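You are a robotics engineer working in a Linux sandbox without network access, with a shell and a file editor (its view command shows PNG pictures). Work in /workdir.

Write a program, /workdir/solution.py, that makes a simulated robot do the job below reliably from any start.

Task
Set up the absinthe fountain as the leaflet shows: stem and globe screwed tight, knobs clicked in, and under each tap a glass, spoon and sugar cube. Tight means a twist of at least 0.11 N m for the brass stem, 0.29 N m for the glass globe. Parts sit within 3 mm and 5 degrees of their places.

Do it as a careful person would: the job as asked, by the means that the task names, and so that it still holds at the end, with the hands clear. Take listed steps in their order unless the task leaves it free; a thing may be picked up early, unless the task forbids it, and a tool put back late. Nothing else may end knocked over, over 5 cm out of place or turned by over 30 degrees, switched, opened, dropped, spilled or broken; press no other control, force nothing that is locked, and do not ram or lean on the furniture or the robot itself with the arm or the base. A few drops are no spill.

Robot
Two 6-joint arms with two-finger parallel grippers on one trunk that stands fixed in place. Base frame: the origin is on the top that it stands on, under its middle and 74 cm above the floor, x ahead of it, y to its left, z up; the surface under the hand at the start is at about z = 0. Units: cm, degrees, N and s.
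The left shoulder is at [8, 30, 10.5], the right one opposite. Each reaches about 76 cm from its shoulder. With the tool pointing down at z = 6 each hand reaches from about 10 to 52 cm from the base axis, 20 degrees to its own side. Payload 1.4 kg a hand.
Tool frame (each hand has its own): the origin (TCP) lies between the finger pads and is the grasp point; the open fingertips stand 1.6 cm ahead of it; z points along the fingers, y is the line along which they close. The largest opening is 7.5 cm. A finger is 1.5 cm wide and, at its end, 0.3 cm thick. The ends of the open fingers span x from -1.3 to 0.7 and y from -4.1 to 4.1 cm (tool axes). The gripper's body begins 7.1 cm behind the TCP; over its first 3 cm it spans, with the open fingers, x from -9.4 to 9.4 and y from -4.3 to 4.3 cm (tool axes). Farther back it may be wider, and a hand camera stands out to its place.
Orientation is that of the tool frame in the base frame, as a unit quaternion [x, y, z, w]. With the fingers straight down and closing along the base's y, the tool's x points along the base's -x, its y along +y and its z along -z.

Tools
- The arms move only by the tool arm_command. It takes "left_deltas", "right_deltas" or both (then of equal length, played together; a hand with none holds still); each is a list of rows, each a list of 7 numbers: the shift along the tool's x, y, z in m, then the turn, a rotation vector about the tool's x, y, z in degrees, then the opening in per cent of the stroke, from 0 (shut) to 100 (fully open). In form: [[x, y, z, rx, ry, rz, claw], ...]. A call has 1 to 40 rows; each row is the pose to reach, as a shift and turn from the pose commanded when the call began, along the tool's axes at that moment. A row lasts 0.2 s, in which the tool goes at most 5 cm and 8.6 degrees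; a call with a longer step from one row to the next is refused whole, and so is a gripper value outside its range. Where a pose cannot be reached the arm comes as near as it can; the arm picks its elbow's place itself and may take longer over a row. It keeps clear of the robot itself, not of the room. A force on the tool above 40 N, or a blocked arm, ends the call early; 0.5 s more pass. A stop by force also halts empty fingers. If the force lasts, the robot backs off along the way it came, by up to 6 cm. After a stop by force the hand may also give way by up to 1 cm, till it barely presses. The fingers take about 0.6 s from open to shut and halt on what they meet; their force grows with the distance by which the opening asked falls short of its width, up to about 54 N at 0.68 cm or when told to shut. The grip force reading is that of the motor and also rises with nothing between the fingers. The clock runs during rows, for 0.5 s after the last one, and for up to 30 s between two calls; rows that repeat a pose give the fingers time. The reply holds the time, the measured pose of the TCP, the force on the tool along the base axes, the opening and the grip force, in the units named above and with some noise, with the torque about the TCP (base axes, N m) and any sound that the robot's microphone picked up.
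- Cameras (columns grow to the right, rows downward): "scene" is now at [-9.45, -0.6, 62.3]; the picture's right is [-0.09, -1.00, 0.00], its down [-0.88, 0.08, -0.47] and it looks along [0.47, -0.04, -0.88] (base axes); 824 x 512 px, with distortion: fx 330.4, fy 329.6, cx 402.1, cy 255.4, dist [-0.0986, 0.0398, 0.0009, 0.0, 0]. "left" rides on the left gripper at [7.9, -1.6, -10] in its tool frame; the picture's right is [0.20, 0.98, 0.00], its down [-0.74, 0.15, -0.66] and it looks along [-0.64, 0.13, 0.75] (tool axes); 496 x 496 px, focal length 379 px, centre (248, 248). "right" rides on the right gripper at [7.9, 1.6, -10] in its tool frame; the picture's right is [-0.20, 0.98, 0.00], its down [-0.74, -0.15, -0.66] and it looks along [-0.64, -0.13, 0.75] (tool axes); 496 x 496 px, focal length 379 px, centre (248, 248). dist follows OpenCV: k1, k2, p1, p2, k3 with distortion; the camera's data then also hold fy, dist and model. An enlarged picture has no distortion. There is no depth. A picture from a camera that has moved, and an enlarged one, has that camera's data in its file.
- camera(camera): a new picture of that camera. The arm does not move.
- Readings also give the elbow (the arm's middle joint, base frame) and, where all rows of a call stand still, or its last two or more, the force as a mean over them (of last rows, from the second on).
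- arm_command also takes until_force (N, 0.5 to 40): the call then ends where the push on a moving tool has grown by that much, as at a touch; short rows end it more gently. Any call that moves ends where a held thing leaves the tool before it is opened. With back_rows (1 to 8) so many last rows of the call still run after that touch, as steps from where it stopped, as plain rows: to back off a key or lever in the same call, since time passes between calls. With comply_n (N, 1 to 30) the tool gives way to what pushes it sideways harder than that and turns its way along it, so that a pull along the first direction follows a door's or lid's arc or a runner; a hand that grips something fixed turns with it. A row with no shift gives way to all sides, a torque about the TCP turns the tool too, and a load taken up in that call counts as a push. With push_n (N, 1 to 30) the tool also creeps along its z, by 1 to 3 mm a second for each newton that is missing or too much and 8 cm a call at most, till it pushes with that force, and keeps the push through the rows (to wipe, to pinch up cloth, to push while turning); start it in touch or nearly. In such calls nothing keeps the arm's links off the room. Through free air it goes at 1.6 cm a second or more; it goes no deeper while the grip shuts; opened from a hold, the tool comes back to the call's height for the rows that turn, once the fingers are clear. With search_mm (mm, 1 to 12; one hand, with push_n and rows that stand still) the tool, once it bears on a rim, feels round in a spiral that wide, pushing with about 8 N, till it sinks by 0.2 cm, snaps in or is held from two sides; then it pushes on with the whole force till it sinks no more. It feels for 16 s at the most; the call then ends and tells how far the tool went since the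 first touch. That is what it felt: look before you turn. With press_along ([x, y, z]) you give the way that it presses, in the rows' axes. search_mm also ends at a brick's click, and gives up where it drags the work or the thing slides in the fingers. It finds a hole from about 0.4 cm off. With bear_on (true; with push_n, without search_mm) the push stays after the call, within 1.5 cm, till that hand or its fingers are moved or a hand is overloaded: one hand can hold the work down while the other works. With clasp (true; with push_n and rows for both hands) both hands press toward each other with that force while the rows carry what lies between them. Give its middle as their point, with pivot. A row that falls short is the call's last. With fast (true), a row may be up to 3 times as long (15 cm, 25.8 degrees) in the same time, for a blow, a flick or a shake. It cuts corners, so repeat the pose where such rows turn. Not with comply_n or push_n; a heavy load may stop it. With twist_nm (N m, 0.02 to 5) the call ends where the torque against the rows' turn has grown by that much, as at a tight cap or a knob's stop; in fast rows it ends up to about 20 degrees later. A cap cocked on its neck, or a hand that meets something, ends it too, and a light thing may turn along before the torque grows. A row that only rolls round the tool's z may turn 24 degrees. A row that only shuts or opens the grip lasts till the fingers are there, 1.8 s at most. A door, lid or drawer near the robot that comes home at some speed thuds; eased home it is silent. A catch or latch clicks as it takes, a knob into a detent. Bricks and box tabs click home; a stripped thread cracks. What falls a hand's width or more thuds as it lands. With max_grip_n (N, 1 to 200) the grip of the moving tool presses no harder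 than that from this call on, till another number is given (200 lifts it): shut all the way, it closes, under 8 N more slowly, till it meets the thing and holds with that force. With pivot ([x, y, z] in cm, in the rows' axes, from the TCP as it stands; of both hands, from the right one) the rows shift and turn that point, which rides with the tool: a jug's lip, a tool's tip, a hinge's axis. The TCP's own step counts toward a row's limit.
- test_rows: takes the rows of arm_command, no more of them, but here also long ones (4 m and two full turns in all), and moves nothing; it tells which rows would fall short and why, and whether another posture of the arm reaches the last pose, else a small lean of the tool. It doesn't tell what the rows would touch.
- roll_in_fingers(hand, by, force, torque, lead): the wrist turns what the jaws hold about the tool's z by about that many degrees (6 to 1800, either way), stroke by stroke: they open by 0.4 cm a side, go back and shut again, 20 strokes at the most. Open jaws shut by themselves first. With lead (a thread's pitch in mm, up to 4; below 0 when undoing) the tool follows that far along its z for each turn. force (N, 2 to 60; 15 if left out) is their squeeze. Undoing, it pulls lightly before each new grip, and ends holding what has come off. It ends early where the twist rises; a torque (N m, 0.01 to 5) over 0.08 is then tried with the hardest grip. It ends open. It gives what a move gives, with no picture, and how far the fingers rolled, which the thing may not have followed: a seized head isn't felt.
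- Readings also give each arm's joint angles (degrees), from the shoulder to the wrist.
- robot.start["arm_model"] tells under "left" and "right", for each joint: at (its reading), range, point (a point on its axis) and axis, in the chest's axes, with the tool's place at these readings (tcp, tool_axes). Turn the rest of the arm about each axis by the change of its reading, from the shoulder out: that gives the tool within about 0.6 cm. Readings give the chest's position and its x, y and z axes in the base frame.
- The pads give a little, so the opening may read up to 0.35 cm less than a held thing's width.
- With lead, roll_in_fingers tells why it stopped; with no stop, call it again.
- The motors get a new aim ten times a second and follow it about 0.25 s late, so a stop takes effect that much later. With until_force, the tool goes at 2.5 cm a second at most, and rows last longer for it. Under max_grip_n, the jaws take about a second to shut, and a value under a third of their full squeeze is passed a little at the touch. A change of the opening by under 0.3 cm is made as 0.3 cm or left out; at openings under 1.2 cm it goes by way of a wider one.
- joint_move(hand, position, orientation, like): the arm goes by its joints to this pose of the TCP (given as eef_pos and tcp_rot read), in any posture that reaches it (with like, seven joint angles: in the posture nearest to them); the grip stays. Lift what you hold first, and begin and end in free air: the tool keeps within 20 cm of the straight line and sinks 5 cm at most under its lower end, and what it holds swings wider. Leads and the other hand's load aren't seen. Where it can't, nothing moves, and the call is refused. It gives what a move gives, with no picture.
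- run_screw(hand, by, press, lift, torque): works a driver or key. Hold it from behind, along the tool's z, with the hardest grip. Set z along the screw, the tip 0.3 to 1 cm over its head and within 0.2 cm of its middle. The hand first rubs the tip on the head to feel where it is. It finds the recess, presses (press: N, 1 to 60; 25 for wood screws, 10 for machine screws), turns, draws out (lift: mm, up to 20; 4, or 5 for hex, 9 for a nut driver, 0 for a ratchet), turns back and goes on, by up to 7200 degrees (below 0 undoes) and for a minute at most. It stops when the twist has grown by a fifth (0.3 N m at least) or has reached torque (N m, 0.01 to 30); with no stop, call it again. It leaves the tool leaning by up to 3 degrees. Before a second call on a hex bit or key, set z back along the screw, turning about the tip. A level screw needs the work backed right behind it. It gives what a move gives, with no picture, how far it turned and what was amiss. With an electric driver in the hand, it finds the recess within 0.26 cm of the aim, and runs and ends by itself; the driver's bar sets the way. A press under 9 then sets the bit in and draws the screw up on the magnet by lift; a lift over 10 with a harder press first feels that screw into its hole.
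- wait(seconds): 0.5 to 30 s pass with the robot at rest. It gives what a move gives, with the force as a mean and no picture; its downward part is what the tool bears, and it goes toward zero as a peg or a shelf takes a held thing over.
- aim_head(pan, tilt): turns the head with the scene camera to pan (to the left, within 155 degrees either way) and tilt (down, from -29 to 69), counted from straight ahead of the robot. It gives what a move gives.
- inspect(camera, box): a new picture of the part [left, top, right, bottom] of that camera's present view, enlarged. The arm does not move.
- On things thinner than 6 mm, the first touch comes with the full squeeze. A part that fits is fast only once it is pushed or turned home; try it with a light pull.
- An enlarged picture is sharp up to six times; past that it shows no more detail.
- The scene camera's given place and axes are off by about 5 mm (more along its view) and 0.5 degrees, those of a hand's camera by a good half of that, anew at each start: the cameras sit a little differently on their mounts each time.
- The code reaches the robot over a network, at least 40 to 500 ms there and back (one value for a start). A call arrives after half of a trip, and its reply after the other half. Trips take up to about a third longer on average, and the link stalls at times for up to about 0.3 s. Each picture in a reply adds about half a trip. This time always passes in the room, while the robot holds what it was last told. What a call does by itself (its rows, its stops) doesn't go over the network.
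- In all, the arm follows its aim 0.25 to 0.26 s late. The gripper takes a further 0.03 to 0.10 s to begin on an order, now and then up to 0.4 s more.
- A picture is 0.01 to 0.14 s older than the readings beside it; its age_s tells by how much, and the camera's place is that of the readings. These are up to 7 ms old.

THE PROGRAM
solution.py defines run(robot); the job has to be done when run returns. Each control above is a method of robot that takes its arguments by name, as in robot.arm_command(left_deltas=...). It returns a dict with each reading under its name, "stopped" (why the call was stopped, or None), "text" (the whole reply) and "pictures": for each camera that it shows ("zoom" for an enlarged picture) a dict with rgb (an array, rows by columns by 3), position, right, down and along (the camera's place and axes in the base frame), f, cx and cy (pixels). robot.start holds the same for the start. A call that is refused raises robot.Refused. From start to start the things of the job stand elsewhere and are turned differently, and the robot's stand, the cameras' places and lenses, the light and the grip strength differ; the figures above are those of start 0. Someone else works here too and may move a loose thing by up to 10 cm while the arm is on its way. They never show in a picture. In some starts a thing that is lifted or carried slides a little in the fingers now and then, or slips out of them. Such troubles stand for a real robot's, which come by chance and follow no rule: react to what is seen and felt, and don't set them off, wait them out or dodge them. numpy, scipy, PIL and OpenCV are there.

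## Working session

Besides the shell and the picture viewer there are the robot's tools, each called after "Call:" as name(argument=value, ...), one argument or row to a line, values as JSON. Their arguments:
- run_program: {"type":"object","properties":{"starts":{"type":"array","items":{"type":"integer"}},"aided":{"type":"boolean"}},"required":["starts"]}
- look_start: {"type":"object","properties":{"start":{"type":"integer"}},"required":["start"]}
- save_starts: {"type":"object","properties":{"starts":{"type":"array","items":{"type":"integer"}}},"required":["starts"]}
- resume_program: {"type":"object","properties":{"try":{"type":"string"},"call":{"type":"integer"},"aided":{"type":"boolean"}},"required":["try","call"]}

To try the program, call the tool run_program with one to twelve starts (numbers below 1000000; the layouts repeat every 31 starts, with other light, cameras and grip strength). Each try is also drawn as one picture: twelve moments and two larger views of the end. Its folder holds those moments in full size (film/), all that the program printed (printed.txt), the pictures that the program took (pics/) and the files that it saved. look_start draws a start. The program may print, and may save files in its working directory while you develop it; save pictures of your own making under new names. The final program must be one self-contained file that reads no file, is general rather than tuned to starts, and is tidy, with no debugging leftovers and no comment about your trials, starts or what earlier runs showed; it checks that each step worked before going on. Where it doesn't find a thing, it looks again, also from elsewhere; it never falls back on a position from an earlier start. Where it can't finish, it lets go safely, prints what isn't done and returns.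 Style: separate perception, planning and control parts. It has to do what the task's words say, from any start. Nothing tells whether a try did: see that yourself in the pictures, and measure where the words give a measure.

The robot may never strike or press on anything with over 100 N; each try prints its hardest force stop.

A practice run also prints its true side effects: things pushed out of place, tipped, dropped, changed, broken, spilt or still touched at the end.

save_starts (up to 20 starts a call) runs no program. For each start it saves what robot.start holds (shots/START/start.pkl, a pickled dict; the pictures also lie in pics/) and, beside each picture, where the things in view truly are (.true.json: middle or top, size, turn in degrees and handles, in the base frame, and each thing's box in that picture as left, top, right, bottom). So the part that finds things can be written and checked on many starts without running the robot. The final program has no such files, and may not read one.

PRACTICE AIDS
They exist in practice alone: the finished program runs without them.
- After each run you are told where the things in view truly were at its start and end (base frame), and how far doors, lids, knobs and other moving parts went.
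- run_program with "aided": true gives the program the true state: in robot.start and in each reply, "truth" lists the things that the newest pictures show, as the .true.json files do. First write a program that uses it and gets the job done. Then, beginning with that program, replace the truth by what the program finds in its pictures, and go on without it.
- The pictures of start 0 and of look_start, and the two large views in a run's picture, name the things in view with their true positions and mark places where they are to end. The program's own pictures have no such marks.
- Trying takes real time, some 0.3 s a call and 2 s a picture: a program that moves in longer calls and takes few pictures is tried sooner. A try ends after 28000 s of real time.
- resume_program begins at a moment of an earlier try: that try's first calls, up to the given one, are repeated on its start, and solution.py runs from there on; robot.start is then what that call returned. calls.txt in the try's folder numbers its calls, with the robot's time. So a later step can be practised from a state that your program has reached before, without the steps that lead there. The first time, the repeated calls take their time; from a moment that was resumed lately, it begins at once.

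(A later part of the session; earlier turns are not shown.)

```bash
cd /workdir; cat src/47_grasps.py src/48_places.py
```

```text
# ------------------------------------------------------------------------------------------------
# Planning: grasps and stops
# ------------------------------------------------------------------------------------------------

LENS = (7.9, 0, -10)   # about where a hand's camera is, in the tool frame
LIFT = 2.0   # a thing is lifted and lowered by this much straight up


class Grip:
    """A family of grasps on one kind of thing: tool poses in the thing's frame.

    A spot is a point of the thing and how far ahead of the grasp point it lies. Tilts count from
    fingers that point down the thing's axis. Each row of `poses` is one grasp, repeated for all the
    thing's like turns. The open hand comes and goes by `back`. A grip that is not `firm` only
    serves to move a thing about on the table. In a `flat` one the pads square the thing up. For a
    thin thing the fingertips go farther by `press`, to bear on what it lies on.
    """

    def __init__(self, kind, width, force, spots, tilts, best_tilt, ways=(np.eye(4),), spare=0.9, back=3.5,
                 firm=True, flat=False, press=0):
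        self.width, self.force, self.opening = width, force, min(OPENING, width + 2 * spare)
        self.back, self.firm, self.flat, self.press = back, firm, flat, press
        shut, opened = finger_balls(width), np.vstack([finger_balls(self.opening), hand_balls(1)])
        poses, costs = [], []
        for (rank, (spot, depth)), tilt, way in itertools.product(enumerate(spots), tilts, ways):
            pose = shift(*spot) @ way @ rot_y(180 - tilt) @ shift(0, 0, -depth)
            gaps = [(SHAPES[kind].distance(apply(pose, b[:, :3])) - b[:, 3]).min() for b in (shut, opened)]
            if (gaps[0] > -0.1 or not firm) and gaps[1] > 0.2:
                hidden = hidden_by([Thing("fingers", Frame(pose), fingers_shape(width))], SHAPES[kind].skin,
                                   apply(pose, LENS)).mean()
                poses.append(TURNS[kind] @ pose)
                costs.append(min(abs(tilt - best_tilt) / 30, 1.5) + 0.5 * rank + 3 * hidden + 4 * (not firm) + 20 * press)
        self.poses, self.costs = np.array(poses), np.array(costs)


def on_axis(*spots):
    return [((0, 0, height), depth) for height, depth in spots]


SIDEWAYS = (54, 62, 70, 78, 86, 98, 112, 126, -72, -84, -96, -110, -124)
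ACROSS = rot_z([90, 270])
GRIPS = {
    "stem": [Grip("stem", 2.44, 50, on_axis((6.8, 0.55), (8.8, 0.55)), SIDEWAYS, 64, back=4.5),
             Grip("stem", 2.44, 50, on_axis((7.3, 1.15)), (*range(45, 150, 15), *range(-135, -40, 15)), 90,
                  spare=0.65, firm=False)],
    "glass": [Grip("glass", 5.8, 18, on_axis((9.0, 0)), (-15, 0, 12, 24, 36, 48, 60, 74, 88, -60, -74, -88), 20,
                   back=4.5),
              Grip("glass", 4.55, 18, on_axis((5.5, 0.3)), (75, 95, 115, -85, -105), 90, spare=1, back=4.5, firm=False)],
    "spoon": [Grip("spoon", 1.0, 25, [((0, -6.9, 0.1), 0.8)], (-36, -24, -12, 0, 12, 24, 33, 42), 10, ACROSS, 0.8, 2.5),
              *(Grip("spoon", width, 25, [((0, y, 0.1), depth) for depth in (1.3, 1.75)], (-12, 0, 12), 0, ACROSS,
                     0.7, 2.5, press=0.35) for width, y in ((1.0, -6.9), (3.3, 0)))],
    "cube": [Grip("cube", 1.6, 10, on_axis((1.05, 1.1), (1.15, 1.25)), (-15, 0, 12, 24, 34, 44, 52, 60, 68), 5,
                  spare=0.55, back=2.5, flat=True)],
    "crossarm": [Grip("crossarm", 3.3, 40, on_axis((1.9, 0.3), (2.5, 1.1)), (10, 24, 34, 43, 50), 35,
                      rot_z(range(0, 180, 15)))],
    "knob": [Grip("knob", 1.76, 50, on_axis((2.7, 1.05), (2.7, 1.28)), SIDEWAYS, 62, spare=0.7, back=3),
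             Grip("knob", 1.9, 20, on_axis((2.7, 1.28)), (75, 100, 128), 90, rot_x([-30, 30, 150, 210]), 1.0, 3, False),
             Grip("knob", 3.6, 20, on_axis((1.8, 1.28)), (75, 100, 128), 90, rot_x([-90, 90]), 0.7, 3, False)],
    "globe": [Grip("globe", 5.4, 40, on_axis((10.5, 0.5)), (15, 40, 50, 60, 70, 80, 90, -70, -90), 62, back=4.5)],
    "lid": [Grip("lid", 1.56, 35, on_axis((3.15, 0.95), (3.3, 1.2)), (0, 20, 40, 48, 52, 56), 50, back=2.5)],
}
TWISTS = {
    "stem": Grip("stem", 2.44, 50, on_axis((6.8, 0.3), (8.8, 0.3)), (36, 44, 52, 60, 70, 80), 55, back=4),
    "globe": Grip("globe", 5.4, 40, on_axis((10.5, 0.3)), (40, 48, 56, 64, 72, 80), 60, back=4),
}
HOVER = 0.5
PUSH = Grip("knob", 0, 30, on_axis((KNOB_HEIGHT + HOVER, 1.6)), range(-28, 44, 4), 0, spare=0, back=2.5)


def pose_costs(space, grip, tools, lift, caution=0):
    """What it costs to take or leave a thing with the tool at these poses; infinite where it can't.

    A caution of 1 widens the margins, and one of -1 narrows them.
    """
    shape, tools, least_room = tools.shape[:-2], tools.reshape(-1, 4, 4), 2.5 + 2 * caution
    stages = [(0, 0, grip.opening, 0.08), (0, lift, grip.width, 0.5), (grip.back, 0, grip.opening, 0.5),
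              (grip.back / 2, 0, grip.opening, 0.2), (0, lift / 2, grip.width, 0.2)]
    balls = np.vstack([finger_balls(grip.opening)[:8], hand_balls(space.arm.side)[[0, 3, -1]]])
    alive = np.flatnonzero((tools[:, 2, :3] @ balls[:, :3].T + tools[:, 2, 3:] > balls[:, 3] - 0.1).all(1))
    costs = np.zeros(len(tools))
    for check in (False, True):
        for back, up, width, needed in stages if check else stages[:3]:
            q = space.arm.solve(shift(0, 0, up) @ tools[alive] @ shift(0, 0, -back))
            room = np.minimum(space.arm.room(q) if check else joint_room(q), 81 - np.abs(q[:, 4]))
            alive, q, room = alive[room > least_room], q[room > least_room], room[room > least_room]
            if check and len(alive):
                gaps = space.clearance(q, width)
                spare = np.maximum(gaps - needed - caution * (0.1 + 0.4 * needed), 0)
                costs[alive] += 2 / room + (q[:, 4] / 170) ** 2 + 0.25 * np.maximum(2 - gaps, 0) + 0.2 / (spare + 0.25)
                costs[alive] += sum(2 * np.exp(-(norm((q - bad) * EFFORT) / 7) ** 2) for bad in space.arm.mishaps)
                alive = alive[spare > 0]
    result = np.full(len(tools), np.inf)
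    result[alive] = costs[alive]
    return result.reshape(shape)


class Goal:
    """Where a thing is to go: equally good poses, on the base if one is given, each with a cost.

    The thing comes straight down from `lift` above.
    """

    def __init__(self, poses, base=None, lift=LIFT, costs=0):
        self.local, self.base, self.lift = np.reshape(poses, (-1, 4, 4)), base, lift
        self.costs = np.broadcast_to(costs, len(self.local))

    @property
    def poses(self):
        return self.local if self.base is None else self.base.pose @ self.local

    @property
    def pose(self):
        return self.poses[0]

    def only(self, index):
        return Goal(self.local[index], self.base, self.lift)


Hold = collections.namedtuple("Hold", "arm grip grasp")
Route = collections.namedtuple("Route", "cost hold first_stop")


def cheapest_chain(first, last, holding, links, detour):
    """The cheapest run of holds that changes at up to three stops: its cost, first hold and stops."""
    reached, trail, best = first, [], (np.inf, None, [])
    for _ in range(3):
        arrivals = reached + links
        departures = (arrivals.min(1) + detour)[:, None] + links + holding
        trail.append((arrivals.argmin(1), departures.argmin(0)))
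        reached = departures.min(0)
        if (reached + last).min() < best[0]:
            hold, halts = (reached + last).argmin(), []
            for came_with, halted_at in reversed(trail):
                halts.insert(0, halted_at[hold])
                hold = came_with[halts[0]]
            best = (reached + last).min(), hold, halts
    return best


class Planner:
    """Finds how a thing gets to its goal: with which arm and grasp, and by which stops on the table."""

    def __init__(self, arms, things, eye):
        self.arms, self.things, self.eye = arms, things, eye
        self.spots, self.table = np.zeros((0, 2)), np.zeros((0, 2))
        self.fences, self.caution = [UNSEEN], 0

    def mark_out(self):
        """Takes the table to lie between the parts seen so far, and keeps the arms from going far beyond them."""
        self.spots = np.vstack([self.spots] + [t.corners()[:, :2] for t in self.things if t.kind in PARTS | FLOORS])
        sides = ConvexHull(self.spots).equations
        grid = np.array(list(itertools.product(np.arange(14, 52, 4.0), np.arange(*REACH[:, 1], 4.0))))
        self.table = grid[(grid @ sides[:, :2].T + sides[:, 2]).max(1) < 1]
        right, left = self.spots[:, 1].min(), self.spots[:, 1].max()
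        known = [right, left] + [thing.position[1] for thing in self.things if thing.kind in BULK]
        self.fences = [fence((REACH[1, 0], 200), (-200, 200)), fence((-200, -28), (-200, 200)),
                       fence((-200, 200), (-200, min(right - 30, -62))), fence((-200, 200), (max(left + 30, 62), 200)),
                       flank((-200, min(known) - 10)), flank((max(known) + 10, 200))]

    def imagine(self, gone=(), added=(), caution=None):
        """A planner for the table as it will be without some things and with others."""
        planner = copy.copy(self)
        planner.things = [thing for thing in self.things if thing not in gone] + list(added)
        planner.caution = self.caution if caution is None else caution
        return planner

    def space(self, arm, without=None, other_parked=True):
        """The arm's free space. What rides on a thing is left out with it."""
        other = self.arms[arm is self.arms[0]]
        things = [thing for thing in self.things if not (without and thing.frame.rides_on(without.frame))]
        things += [Thing(thing.kind, thing.frame, BULK[thing.kind]) for thing in things if thing.kind in BULK]
        things += [other.guard] + (other.parked_body() if other_parked else other.body())
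        return Space(arm, things + self.fences)

    def viewpoints(self, arm, point, thing=None):
        """Postures in which a hand's camera looks down at a point, on a thing or not, the handiest first."""
        random, count = np.random.default_rng(0), 8000
        tools = (rot_z(random.uniform(-180, 180, count)) @ rot_y(random.uniform(130, 205, count))
                 @ rot_z(random.normal(0, 20, count)))
        sight = tools[:, :3, :3] @ arm.mount[:3, :3] @ unit([0, -0.33, 1])
        reach = random.uniform(24, 55, count)
        eyes = point - reach[:, None] * sight
        tools[:, :3, 3] = eyes - tools[:, :3, :3] @ arm.mount[:3, 3]
        q = arm.solve(tools)
        blockers = [other for other in self.things if other is not thing and thing] + [a.pedestal for a in self.arms]
        good = (arm.room(q) > 6) & (sight[:, 2] < -0.3) & ~hidden_by(blockers, eyes, point)
        q, gaps = q[good], self.space(arm).clearance(q[good], OPENING)
        costs = reach[good] + 20 * sight[good, 2] - 6 * gaps
        return q[gaps > 2][np.argsort(costs[gaps > 2])[:60]]

    def vantage(self, point, thing=None):
        """The arm that best looks at a point, and its viewpoints."""
        options = {arm: self.viewpoints(arm, point, thing)[:30] for arm in self.arms}
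        arm = max(options, key=lambda arm: len(options[arm]) - 0.2 * norm(arm.foot[:3, 3] - point))
        return arm, options[arm]

    def landmark(self, arm):
        """The thing by which an arm is best calibrated, the base before all, and viewpoints on it."""
        things = [thing for kind in ("base", "crossarm", "stem", "glass", "spoon", "lid", "globe")
                  for thing in self.things if thing.kind == kind and not any(a.held is thing for a in self.arms)]
        options = [(thing, self.viewpoints(arm, thing.middle)) for thing in things]
        return max(options, key=lambda option: min(len(option[1]), 20))

    def goal_costs(self, space, grip, goal, grasps, in_hand=False):
        """The cost of each grasp (rows) at each of a goal's poses (columns)."""
        tools = goal.poses @ grasps[:, None]
        costs = pose_costs(space, grip, tools, goal.lift, -1 if in_hand else self.caution) + goal.costs
        good = np.isfinite(costs)
        if good.any() and goal.base:
            costs[good] += 1.5 * space.shades(space.arm.solve(tools[good]), goal.pose[:3, 3], self.eye)
        return costs if grip.firm or not goal.base else costs + np.inf

    def stops(self, thing, goal):
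        """Poses in which a thing could be set down on the way, the handiest first, and their costs.

        A held thing can also go back to where it was taken from.
        """
        others = [other for other in self.things if other is not thing]
        if thing.kind == "spoon":
            poses = [glass.pose @ rot_z(yaw) @ shift(0, 0, GLASS_HEIGHT) for glass in others
                     if glass.kind == "glass" and lean(glass.pose) < 5 for yaw in range(0, 360, 20)]
            others, margin = [other for other in others if other.kind != "glass"], 0.8
        else:
            attitudes = RESTS[thing.kind][:1]
            attitudes += [rest for rest in RESTS[thing.kind][1:] if abs(lean(rest) - lean(thing.pose)) < 20]
            turned = [rot_z(yaw) @ attitude for attitude in attitudes
                      for yaw in range(0, 360 // len(TURNS[thing.kind]) if lean(attitude) < 1 else 360, 30)]
            poses = shift(*self.table.T, 0)[:, None] @ np.array(turned)
            others, margin = others + [POLE] + [arm.pedestal for arm in self.arms], 2.5
        poses = np.reshape(poses, (-1, 4, 4))
        outline = thing.shape.skin[::len(thing.shape.skin) // 30 + 1]
        poses = poses[distances(others, apply(poses, outline), np.zeros(len(outline)), -FAR) > margin]
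        costs = 5 + 0.02 * (norm(poses[:, :3, 3] - thing.position) + norm(poses[:, :3, 3] - goal.pose[:3, 3]))
        order = np.argsort(costs + np.random.default_rng(0).exponential(1.5, len(costs)))
        sources = np.reshape([arm.source for arm in self.arms if arm.held is thing], (-1, 4, 4))
        return np.vstack([sources, poses[order]]), np.append([6] * len(sources), costs[order])

    def route(self, thing, goal, by_stops=True):
        """The best way to the goal from the table or from the hand that holds the thing, or None."""
        spaces = {arm: self.space(arm, thing) for arm in self.arms}
        held = next((Hold(arm, arm.grip, inverse(thing.frame.pose)) for arm in self.arms if arm.held is thing), None)
        families = [(arm, grip, grip.poses[:, 0], False) for arm in self.arms for grip in GRIPS[thing.kind]]
        holding = np.concatenate([grip.costs for _, grip, *_ in families])
        holds, first = [], []
        for arm, grip, *_ in families:
            costs = pose_costs(spaces[arm], grip, thing.pose @ grip.poses, LIFT, self.caution) + (np.inf if held else 0)
            holds += [Hold(arm, grip, row[turn]) for row, turn in zip(grip.poses, costs.argmin(1))]
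            first += list(costs.min(1) + grip.costs)
        if held:
            families.append((held.arm, held.grip, held.grasp[None], True))
            holds, first, holding = holds + [held], first + [0], np.append(holding, np.inf)

        def leaving(where):
            return np.concatenate([self.goal_costs(spaces[arm], grip, where, grasps, in_hand)
                                   for arm, grip, grasps, in_hand in families])

        first, last = np.array(first), leaving(goal).min(1)
        if np.isfinite(first + last).any():
            return Route((first + last).min(), holds[(first + last).argmin()], goal)
        if not by_stops or np.isinf(first).all() or np.isinf(last).all():
            return None
        (stops, detours), turns = self.stops(thing, goal), TURNS[thing.kind]
        links, cost = np.zeros((0, len(holds))), np.inf
        while len(links) < min(len(stops), 600):
            costs = leaving(Goal(stops[len(links):len(links) + 40, None] @ turns))
            links = np.vstack([links, costs.reshape(len(holds), -1, len(turns)).min(2).T])
            cost, hold, halts = cheapest_chain(first, last, holding, links, detours[:len(links)])
            if np.isfinite(cost) and len(links) >= 120 * len(halts) - 40:
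                break
        return Route(cost, holds[hold], Goal(stops[halts[0]] @ turns)) if np.isfinite(cost) else None

    def hold(self, thing, grip):
        """The handiest hold on a thing that is to stay about where it is, and its cost."""
        best = np.inf, None
        for arm in self.arms:
            costs = pose_costs(self.space(arm, thing), grip, thing.pose @ grip.poses, 0.7) + grip.costs[:, None]
            if costs.min() < best[0]:
                best = costs.min(), Hold(arm, grip, grip.poses.reshape(-1, 4, 4)[costs.argmin()])
        return best

    def staging(self, thing, goal, present):
        """Poses on the table, free now as well, from which a thing will get to its goal in one go."""
        both = self.imagine(added=[other for other in present.things if other not in self.things])
        others = self.imagine([thing])
        handy = (pose for pose in both.stops(thing, goal)[0][:300]
                 if others.route(Thing(thing.kind, Frame(pose)), goal, False))
        return np.array(list(itertools.islice(handy, 20)))

    def stroke(self, thing):
        """The best hold to turn an upright part clockwise, or None, and by how many degrees at a time."""
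        grip, best = TWISTS[thing.kind], (np.inf, None, 0)
        for arm in self.arms:
            costs = pose_costs(self.space(arm, thing), grip, thing.pose @ grip.poses, 0.4)
            worst = np.maximum.accumulate([np.roll(costs, steps, 1) for steps in range(11)])[3:]
            total = worst + grip.costs[:, None] + 30 / np.arange(3, 11)[:, None, None]
            steps, row, turn = np.unravel_index(total.argmin(), total.shape)
            if total.min() < best[0]:
                best = total.min(), Hold(arm, grip, grip.poses[row, turn]), 10 * (steps + 3)
        return best[1:]

    def push(self, knob):
        """The hold in which pushing a knob strains the wrist least, or None. Fingertips on top serve best."""
        best = np.inf, None
        for arm, grip in itertools.product(self.arms, (PUSH, GRIPS["knob"][0])):
            grasps = grip.poses.reshape(-1, 4, 4)
            costs = pose_costs(self.space(arm, None if grip is PUSH else knob), grip, knob.pose @ grasps, 0.5)
            q = arm.solve(knob.pose @ grasps)
            costs += np.abs(arm.pressing(q, knob.position, 10) - q).max(1) + 5 * (grip is not PUSH)
            if costs.min() < best[0]:
                best = costs.min(), Hold(arm, grip, grasps[costs.argmin()])
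        return best[1]


# ------------------------------------------------------------------------------------------------
# Planning: the leaflet's places, and which part goes to which
# ------------------------------------------------------------------------------------------------

RIM = SLAB_TOP + GLASS_HEIGHT
HUB_SEAT = BOSS_TOP + STEM_COLLAR
GLOBE_SEAT = HUB_SEAT + HUB_HEIGHT

SCREWED = {"stem": 0.3, "globe": 0.5}   # twists to be read at the wrist in N m, with room for its friction

# How a part in its place may be off: along and about its own axes.
ON_PIN, ON_LEVEL = (0.02, 0.02, 0.25, 0.15, 0.15, 0.01), (0.25, 0.25, 0.02, 0.2, 0.2, 4)
FREEDOM = {"stem": ON_PIN, "glass": ON_LEVEL, "spoon": ON_LEVEL, "cube": ON_LEVEL, "knob": ON_PIN, "globe": ON_PIN,
           "crossarm": (0.02, 0.02, 0.2, 0.3, 0.3, 3), "lid": (0.15, 0.15, 0.15, 3, 3, 0.01)}


class Place:
    """A part's pose in the base's frame, the place that it rests on, and the thing that is in it.

    The part is lowered from `lift` above its goal, which lies `proud` above the pose.
    """

    def __init__(self, kind, x, z, lift, under=None, proud=0.0):
        self.kind, self.pose, self.lift, self.under, self.proud = kind, shift(x, 0, z), lift, under, proud
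        self.thing, self.done = None, False

    def carrier(self, base):
        """The thing that the part is measured from, and its pose in that thing's frame."""
        if self.kind in ("knob", "lid") and self.under.thing:
            return self.under.thing, inverse(self.under.pose) @ self.pose
        return base, self.pose

    def goal(self, base):
        """The lid may come in aslant, since a hand hardly reaches down from so high."""
        carrier, pose = self.carrier(base)
        leans = np.array([0, 6, 12] if self.kind == "lid" else [0])[:, None]
        raised = pose @ shift(0, 0, self.proud + SHAPES[self.kind].bounds[1, 0] * np.sin(np.radians(leans)))
        turns = TURNS[self.kind]
        return Goal(raised @ turns @ rot_y(-leans), carrier, self.lift, np.repeat(0.4 * leans, len(turns)))

    def seat(self, thing, base, height=0.0):
        """Says that a thing is in this place, or so much above it."""
        carrier, pose = self.carrier(base)
        self.thing, thing.frame.parent = thing, carrier.frame
        thing.frame.reset(shift(0, 0, height) @ pose, FREEDOM[self.kind])

    def error(self, base):
        """How far the part is from its place, in cm and degrees."""
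        carrier, pose = self.carrier(base)
        return misfit(self.kind, self.thing.pose, carrier.pose @ pose)

    def is_right(self, base, places):
        """Stricter while a part is easy to get at. The crossarm is swung straight once its knobs are in."""
        distance, angle = self.error(base)
        later = [place for place in places[places.index(self):] if place.thing and place.kind != self.kind]
        borne = sum(place.done for place in places if place.under is self)
        limit = (4.5, 4.5, 1.2, 1.7)[borne] if self.kind == "crossarm" else 3.5
        return distance < (0.25 if later or self.kind in SCREWED else 0.18) and angle < limit


def leaflet_places():
    """The places in the order of the leaflet's steps."""
    stem = Place("stem", 0, BOSS_TOP, 2.3, proud=0.35)
    glasses = [Place("glass", x, SLAB_TOP, 2) for x in (-RING_X, RING_X)]
    spoons = [Place("spoon", glass.pose[0, 3], RIM, 1.5, glass) for glass in glasses]
    cubes = [Place("cube", spoon.pose[0, 3], RIM + SPOON_THICKNESS, 1.5, spoon) for spoon in spoons]
    crossarm = Place("crossarm", 0, HUB_SEAT, 5.3, stem)
    knobs = [Place("knob", x, HUB_SEAT + SOCKET_TOP - KNOB_PIN, 2.6, crossarm) for x in (-SOCKET_X, SOCKET_X)]
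    globe = Place("globe", 0, GLOBE_SEAT, 2, crossarm, proud=0.3)
    lid = Place("lid", 0, GLOBE_SEAT + GLOBE_HEIGHT - LID_PLUG, 2, globe)
    return [stem, *glasses, *spoons, *cubes, crossarm, *knobs, globe, lid]


Rehearsal = collections.namedtuple("Rehearsal", "cost thing place stuck after")


def rehearse(planner, base, things, places):
    """Tries in the mind each order in which like things may go to their places, and returns the best.

    It tells which thing goes first and where, which get stuck, and how the table is afterward.
    """
    for by_stops in (False, True):
        options = []
        for ordered, filled in itertools.product(*map(itertools.permutations, (things, places))):
            cost, stuck, ahead = 0, [], planner
            for thing, place in zip(ordered, filled):
                route = ahead.route(thing, place.goal(base), by_stops)
                cost += route.cost if route else 60 + 10 * (thing is ordered[0])
                stuck += [] if route else [(thing, place, ahead)]
                ahead = ahead.imagine([thing], [Thing(thing.kind, Frame(base.pose @ place.pose))])
            options.append(Rehearsal(cost, ordered[0], filled[0], stuck, ahead))
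        best = min(options, key=lambda option: option.cost)
        if not best.stuck:
            break
    return best


def foresee(planner, base, things, places):
    """Rehearses the rest of the job with wide margins: what it costs, and which things get stuck."""
    planner, cost, stuck = planner.imagine(caution=1), 0, []
    for kind, group in itertools.groupby(places, lambda place: place.kind):
        like = [thing for thing in things if thing.kind == kind]
        if like:
            step = rehearse(planner, base, like, list(group))
            planner, cost, stuck = step.after, cost + step.cost, stuck + step.stuck
    return cost, stuck


def hemmed_in(planner, base, things, places):
    """The things that the half-built fountain will put out of reach, each with better spots for it.

    The spoons' handles may point to either side; while none is laid, the better side is taken.
    """
    spoons = [place for place in places if place.kind == "spoon"]
    options = []
    for _ in range(2 if len(spoons) == 2 else 1):
        for place in spoons if len(spoons) == 2 else ():
            place.pose = place.pose @ rot_z(180)
        options.append((*foresee(planner, base, things, places), [place.pose for place in spoons]))
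    _, stuck, poses = min(options, key=lambda option: option[0])
    for place, pose in zip(spoons, poses):
        place.pose = pose
    for thing, place, ahead in stuck:
        spots = ahead.staging(thing, place.goal(base), planner) if thing.kind != "spoon" else []
        if len(spots):
            yield thing, Goal(spots[:, None] @ TURNS[thing.kind])
```

```bash
cd /workdir; cat src/50_rig.py src/52_scout.py
```

```text
# ------------------------------------------------------------------------------------------------
# Control: moves and pictures
# ------------------------------------------------------------------------------------------------

class Setback(Exception):
    """A move or a look did not go as planned."""


class Lost(Setback):
    """A thing is not where it was thought to be."""

    def __init__(self, thing):
        super().__init__(f"the {thing.kind} is not where it was")
        self.thing = thing


HEAD_TILT = 55


def pan_to(point):
    return float(np.clip(heading(point - [-3, 0, 0]), -75, 75))


class Rig:
    """The robot's controls, with the arms' models and the head camera's calibration."""

    def __init__(self, robot):
        self.robot = robot
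        self.arms = [Arm("left", 1), Arm("right", -1)]
        self.head_error, self.home_pan, self.snaps = np.eye(4), None, 0
        self._note(robot.start)
        self.head_picture = robot.start["pictures"]["scene"]
        self.head_pose = camera_pose(self.head_picture)
        for arm in self.arms:
            arm.picture = robot.start["pictures"][arm.name]
            arm.mount = inverse(arm.reading) @ camera_pose(arm.picture)
            arm.lens.reset(arm.mount, (0.3, 0.25))

    def _note(self, reply):
        self.pan, self.tilt = reply["head pan, tilt"]
        for arm in self.arms:
            arm.read(reply)

    def call(self, control, **arguments):
        try:
            reply = getattr(self.robot, control)(**arguments)
        except self.robot.Refused as refusal:
            raise Setback(f"{control} was refused: {refusal}") from None
        if "left_eef_pos" in reply:
            self._note(reply)
        self.snaps += "snap" in reply["text"].partition("heard")[2]
        return reply

    def other(self, arm):
        return self.arms[arm is self.arms[0]]

    # Moves

    def rows(self, arm, postures, openings=None, touching=False, **options):
        """Plays postures as rows; openings are in cm.

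        In free air they count from where the arm stands, which makes up for its sag. After a call
        in touch with something they count from the last aim, which lies beyond what is touched.
        """
        openings = np.broadcast_to(arm.opening if openings is None else openings, len(postures))
        back = inverse(arm.as_read(self.aim(arm)))
        rows = []
        for T, opening in zip(back @ arm.as_read(np.array(postures)), openings):
            twist = to_twist(T)
            rows.append([*(twist[:3] / 100), *np.degrees(twist[3:]), min(100, 100 * opening / OPENING)])
        reply = self.call("arm_command", **{arm.name + "_deltas": np.array(rows).tolist()}, **options)
        arm.opening = float(openings[-1])
        stopped = reply["stopped"] or ""
        arm.aim = postures[-1] if touching and not stopped else None
        if "left the tool" in stopped and arm.held:
            raise Lost(arm.held)
        if "blocked" in stopped or "force" in stopped or "leant on" in reply["text"]:
            arm.snags.append(arm.q)
            raise Setback(f"the {arm.name} arm met something")
        if "out of reach" in reply["text"] and gap(arm.present(), arm.tool(postures[-1]))[0] > 2:
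            arm.snags.append(arm.q)
            raise Setback(f"the {arm.name} arm fell short")
        if stopped and not ("twist_nm" in options and "torque" in stopped):
            raise Setback(f"the {arm.name} arm was {stopped}")
        return reply

    def aim(self, arm):
        return arm.q if arm.aim is None else arm.aim

    def ease(self, arm, posture, step=1.5, **options):
        """Brings the aim to a posture in small steps, in touch with something."""
        start = self.aim(arm)
        count = min(int(np.abs(posture - start).max() / step) + 1, 38)
        return self.rows(arm, list(np.linspace(start, posture, count + 1)[1:]) + [posture], touching=True, **options)

    def relax(self, arm):
        """Takes the aim back to where the arm stands, so that it no longer presses."""
        if arm.aim is not None:
            self.ease(arm, arm.q)
            arm.aim = None

    def follow(self, arm, legs, pace=1.0, rest=1, opening=None):
        """Moves along legs of postures, easing in and out of each."""
        self.relax(arm)
        timed = []
        for leg in legs:
            T = arm.as_read(leg)
            turns = Rotation.from_matrix(np.swapaxes(T[:-1, :3, :3], 1, 2) @ T[1:, :3, :3]).magnitude()
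            efforts = np.maximum(norm(np.diff(T[:, :3, 3], axis=0)) / 3.6, np.degrees(turns) / 7) / pace
            effort = np.concatenate([[0], np.cumsum(efforts + 1e-6)])
            pieces = math.ceil(effort[-1] / 32)
            count = math.ceil(effort[-1] / pieces) + 2
            speeds = np.minimum(np.minimum(np.arange(1, count + 1), np.arange(count, 0, -1)), 3)
            for piece in range(pieces):
                marks = (piece + np.cumsum(speeds) / speeds.sum()) * effort[-1] / pieces
                timed.append(list(np.column_stack([np.interp(marks, effort, joint) for joint in leg.T])))
        timed[-1] += timed[-1][-1:] * rest
        while timed:
            postures = timed.pop(0)
            while timed and len(postures) + len(timed[0]) <= 40:
                postures += timed.pop(0)
            self.rows(arm, postures, opening)

    def line(self, arm, target, step=0.5, turn=2.0):
        """Postures along the straight way from the tool's present pose to a target."""
        start = arm.present()
        postures = arm.solve(np.array([start] + straight(start, target, step, turn)))
        if arm.room(postures).min() < -1 or gap(start, target)[0] > 7:
            raise Setback("a straight move is out of reach")
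        return postures

    def glide(self, arm, target, pace=0.35, within=None):
        """Moves the tool straight to a pose and, if asked, trims it to within so many cm."""
        self.follow(arm, [self.line(arm, target)], pace)
        for _ in range(4) if within else ():
            distance, angle = gap(arm.present(), target)
            if distance < within and angle < 6 * within:
                break
            if distance > 2.5:
                raise Setback(f"the {arm.name} hand did not get there")
            self.rows(arm, [arm.solve(target)] * 2)

    def grip(self, arm, opening, force=None):
        """Opens or shuts the fingers where the hand stands."""
        limit = {} if force is None else {"max_grip_n": force}
        return self.rows(arm, [self.aim(arm)] * 2, opening, arm.aim is not None, **limit)

    # Pictures

    def aim_head(self, pan):
        if abs(pan - self.pan) + abs(HEAD_TILT - self.tilt) > 1:
            self.call("aim_head", pan=float(pan), tilt=HEAD_TILT)
            self.head_picture = self.call("camera", camera="scene")["pictures"]["scene"]
            self.head_pose = camera_pose(self.head_picture)

    def face(self, point):
        """Turns the head so that it sees a point, if possible as it stood when it was calibrated."""
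        pan = pan_to(point)
        if abs(pan - self.home_pan) < 40:
            self.aim_head(self.home_pan)
        elif abs(pan - self.pan) > 25:
            self.aim_head(pan)

    def head_frame(self):
        """The head camera's pose. Its calibration holds best at the pan where it was made."""
        if self.home_pan is None:
            return Frame(self.head_pose @ self.head_error, (0.5, 0.5, 1.0, 0.5, 0.5, 0.5))
        return Frame(self.head_pose @ self.head_error, [0.03 + 0.007 * abs(self.pan - self.home_pan)] * 2)

    def _enlarged(self, camera, picture, pose, points, margin):
        """A picture of the part of a camera's view that holds the points, or None if they are outside."""
        size = np.array(picture["rgb"].shape[1::-1])
        low, high = 0 * size, size
        if points is not None:
            local = apply(inverse(pose), points)
            flat = local[:, :2] / np.maximum(local[:, 2:], 1)
            k1, k2 = picture.get("dist", (0, 0))[:2]
            square = (flat * flat).sum(1, keepdims=True).clip(0, 2.5)
            pixels = flat * (1 + k1 * square + k2 * square ** 2) * picture["f"] + [picture["cx"], picture["cy"]]
            pad = margin * picture["f"] / max(norm(local).mean(), 1)
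            low, high = np.maximum(pixels.min(0) - pad, 0), np.minimum(pixels.max(0) + pad, size)
            if (high - low).min() < 4:
                return None
            half = max(((high - low) / size).max(), 1 / 6) * size / 2
            centre = np.clip((low + high) / 2, half, size - half)
            low, high = centre - half, centre + half
        return self.call("inspect", camera=camera, box=[int(round(v)) for v in (*low, *high)])["pictures"]["zoom"]

    def head_view(self, frame, points=None, margin=1.5):
        """A view from the head, enlarged round the points, or None."""
        picture = self._enlarged("scene", self.head_picture, frame.world, points, margin)
        if picture is None:
            return None
        blockers = [thing for arm in self.arms for thing in arm.body()]
        return View(picture, Frame(inverse(self.head_pose) @ camera_pose(picture), None, frame), blockers)

    def hand_view(self, arm, points=None, margin=1.5):
        """A view from a hand, enlarged round the points if there are any, or None."""
        if points is None:
            picture = self.call("camera", camera=arm.name)["pictures"][arm.name]
        else:
            picture = self._enlarged(arm.name, arm.picture, arm.lens.world, points, margin)
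        if picture is None:
            return None
        frame = Frame(inverse(arm.reading @ arm.mount) @ camera_pose(picture), None, arm.lens)
        return View(picture, frame, [arm.palm, arm.fingers()] + self.other(arm).body())

    def park_both(self):
        """Folds both arms back from the start, out of the head camera's way."""
        for posture in (RAISED, PARKED):
            for arm in self.arms:
                self.follow(arm, [np.linspace(arm.q, posture, 20)])


# ------------------------------------------------------------------------------------------------
# Control: looking for things
# ------------------------------------------------------------------------------------------------

# Things that are only kept clear of, and how many of each there may be.
FURNITURE = {"leaflet": 2, "stand": 1, "pick block": 1, "dish": 1, "block": 1}

# What is looked for, in this order, and the least likeness that counts.
LEAST = {"leaflet": 0.48, "stand": 0.42, "pick block": 0.36, "dish": 0.48, "block": 0.42, "globe": 0.33,
         "glass": 0.42, "stem": 0.58, "crossarm": 0.48, "lid": 0.46, "spoon": 0.6, "cube": 0.55, "knob": 0.48}


def around(point, distance):
    return np.clip([point[:2] - distance, point[:2] + distance], *REACH)


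class Sight:
    """A camera's whole view with its tints, and a way to enlarge parts of it."""

    def __init__(self, view, enlarge, phantoms=()):
        self.view, self.enlarge, self.phantoms = view, enlarge, list(phantoms)
        self.table = table_colour(view)
        self.maps, self.enlarged = tint_maps(view, self.table), []

    def closer(self, thing):
        """An enlarged view of a thing, with its tints."""
        corners = thing.corners()
        for view, maps in self.enlarged:
            pixels = view.project(corners)[0]
            if view.inside(pixels, 12).all() and np.ptp(pixels, axis=0).max() > 30:
                return view, maps
        view = self.enlarge(corners) or self.view
        self.enlarged = self.enlarged[-3:] + [(view, tint_maps(view, self.table))]
        return self.enlarged[-1]

    def examine(self, thing, known, any_way):
        """Fits a thing that may be here, and tells its likeness. Promising parts are enlarged."""
        least, score = LEAST[thing.kind], 0
        for close in (False, True):
            view, maps = self.closer(thing) if close else (self.view, self.maps)
            stand(thing, thing.pose, 1.5 * grain(thing.kind), 8)
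            Fit([(view, thing)], known, 0.25)
            if close and any_way:
                revise([view], thing, known, askew(thing))
            score = likeness(view, maps, thing, known)
            if thing.kind not in PARTS or contrasts(view, maps, thing.kind, thing.pose, np.zeros((1, 3))) < least - 0.1:
                break
        return 0 if intrudes(thing, known, 0.8) else score

    def find(self, kind, known, area, any_way):
        """The likeliest thing of a kind that is not known yet, and its likeness."""
        best, known, attitudes = (0, None), known + self.phantoms, RESTS[kind][:None if any_way else 1]
        for thing in sightings(self.view, self.maps, kind, attitudes, area, known + [POLE], 4):
            best = max(best, (self.examine(thing, known, any_way), thing), key=lambda item: item[0])
            if best[0] > LEAST[kind] + 0.2:
                break
        return best


class Scout:
    """Keeps the list of the things on the table."""

    def __init__(self, rig):
        self.rig, self.things, self.scores = rig, [], {}
        self.base = Thing("base", Frame())
        self.watched = {}    # how plainly the head last saw each tall part
        self.phantoms = []   # doubtful sightings by the head that a closer look did not bear out
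        self.fruitless = 0   # searches in a row that left something missing; each makes it less choosy

    def all(self, kind):
        return [thing for thing in self.things if thing.kind == kind]

    def missing(self):
        return [kind for kind in LEAST if len(self.all(kind)) < PARTS.get(kind, 0)]

    def is_doubtful(self, thing):
        return self.scores[thing] < LEAST[thing.kind] + 0.15

    def strike_off(self, thing):
        self.things.remove(thing)
        if self.is_doubtful(thing):
            self.phantoms.append(Thing(thing.kind, Frame(thing.pose)))

    def head_sight(self, pan):
        rig = self.rig
        rig.aim_head(pan)
        frame = Frame(rig.head_frame().pose)
        return Sight(rig.head_view(frame), functools.partial(rig.head_view, frame), self.phantoms)

    def hand_sight(self, arm):
        arm.lens.reset()
        return Sight(self.rig.hand_view(arm), functools.partial(self.rig.hand_view, arm))

    def gather(self, sight, kinds, area=REACH, any_way=False):
        """Adds what a sight shows of these kinds. A better match replaces a doubtful one."""
        for kind in kinds:
            count = (PARTS | FURNITURE)[kind]
            for _ in range(count):
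                full = len(self.all(kind)) == count
                rival = min(filter(self.is_doubtful, self.all(kind)), key=self.scores.get, default=None) if full else None
                if full and rival is None:
                    break
                known = [thing for thing in self.things if thing is not rival]
                limits = {"leaflet": ([45, -np.inf], np.inf), "dish": around(self.base.position, 45)}
                score, thing = sight.find(kind, known, np.clip(area, *limits.get(kind, REACH)), any_way)
                if score < self.scores.get(rival, LEAST[kind] - 0.03 * min(self.fruitless, 4)):
                    break
                self.things[:] = known + [thing]
                self.scores[thing] = score
        self.add_rest(sight)

    def add_rest(self, sight):
        """The spoons hide most of their rest, so it is fitted from where they lie."""
        spoons = self.all("spoon")
        if len(spoons) == 2 and not self.all("rest"):
            pose = pose_of(spoons[0].pose[:3, :3], (spoons[0].position + spoons[1].position) / 2)
            rest = Thing("rest", Frame())
            stand(rest, pose @ shift(0, -1, -REST_HEIGHT) @ rot_z(90), 0.4, 3)
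            Fit([(sight.closer(rest)[0], rest)], self.things)
            self.things.append(rest)

    def find_base(self):
        """Finds the base, turns the head to it, and calibrates the head's camera by it."""
        rig, base = self.rig, self.base
        for pan in (0, -50, 50):
            sight = self.head_sight(pan)
            for guess in sightings(sight.view, sight.maps, "base", RESTS["base"], REACH, [POLE], 3):
                rig.aim_head(pan_to(guess.position))
                frame = rig.head_frame()
                if self.fit_base(guess.pose, frame):
                    rig.head_error, rig.home_pan = inverse(rig.head_pose) @ frame.pose, rig.pan
                    return self.things.append(base)
        raise Setback("the base was not found")

    def follow_base(self, distance):
        """Whether the base is found again within a distance of where it was."""
        base, pose = self.base, self.base.pose
        others = [thing for thing in self.things if not thing.frame.rides_on(base.frame)]
        sight = self.head_sight(self.rig.home_pan)
        guesses = sightings(sight.view, sight.maps, "base", RESTS["base"], around(base.position, distance), others, 3)
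        for guess in [guess.pose for guess in guesses] + [pose]:
            if self.fit_base(min(guess @ TURNS["base"], key=lambda turned: gap(turned, pose)[1]), self.rig.head_frame()):
                return True
        stand(base, pose, 0.01, 0.03)
        return False

    def fit_base(self, pose, frame):
        """Whether the head sees the base at about this pose."""
        base = self.base
        stand(base, pose, 2, 5)
        view = self.rig.head_view(frame, base.corners(), 4)
        supported = view and Fit([(view, base)], self.things).support(base) > 0.6
        self.fix_base()
        return supported and agreement([view], base, self.things)[1] > 0.45

    def fix_base(self):
        stand(self.base, shift(*self.base.position[:2], 0) @ rot_z(heading(self.base.pose[:3, 0])), 0.01, 0.03)

    def survey(self):
        """Sights toward the base and to both sides of it."""
        return (self.head_sight(pan_to(self.base.position + [0, side, 0])) for side in (0, -45, 45))

    def keep_watch(self):
        """Makes sure that the tall parts on the table have not been moved."""
        tall = [thing for thing in self.things if thing.kind in TALL and thing.frame.parent is None]
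        sight = tall and self.head_sight(self.rig.home_pan)
        for thing in tall:
            others = [other for other in self.things if other is not thing]
            if Trace(sight.view, thing, others).visible > 0.8:
                score = sight.examine(Thing(thing.kind, Frame(thing.pose)), others, False)
                if score < 0.5 * self.watched.get(thing, 0):
                    raise Lost(thing)
                self.watched[thing] = score

    def blind_spots(self, near):
        """Spots of the table to show to a hand's camera: those near a point or hidden from the head first."""
        grid = np.stack(np.meshgrid((16, 32, 48), np.arange(-75, 76, 18) + self.base.position[1], 0), -1).reshape(-1, 3)
        grid = grid[np.abs(grid[:, 1]) < REACH[1, 1] - 10]
        blockers = self.things + [thing for arm in self.rig.arms for thing in arm.parked_body()]
        hidden = np.mean([hidden_by(blockers, grid + [x, y, 1], self.rig.head_pose[:3, 3])
                          for x, y in itertools.product((-6, 0, 6), repeat=2)], 0)
        return grid[np.argsort(norm(grid - near) - 60 * hidden)]
```

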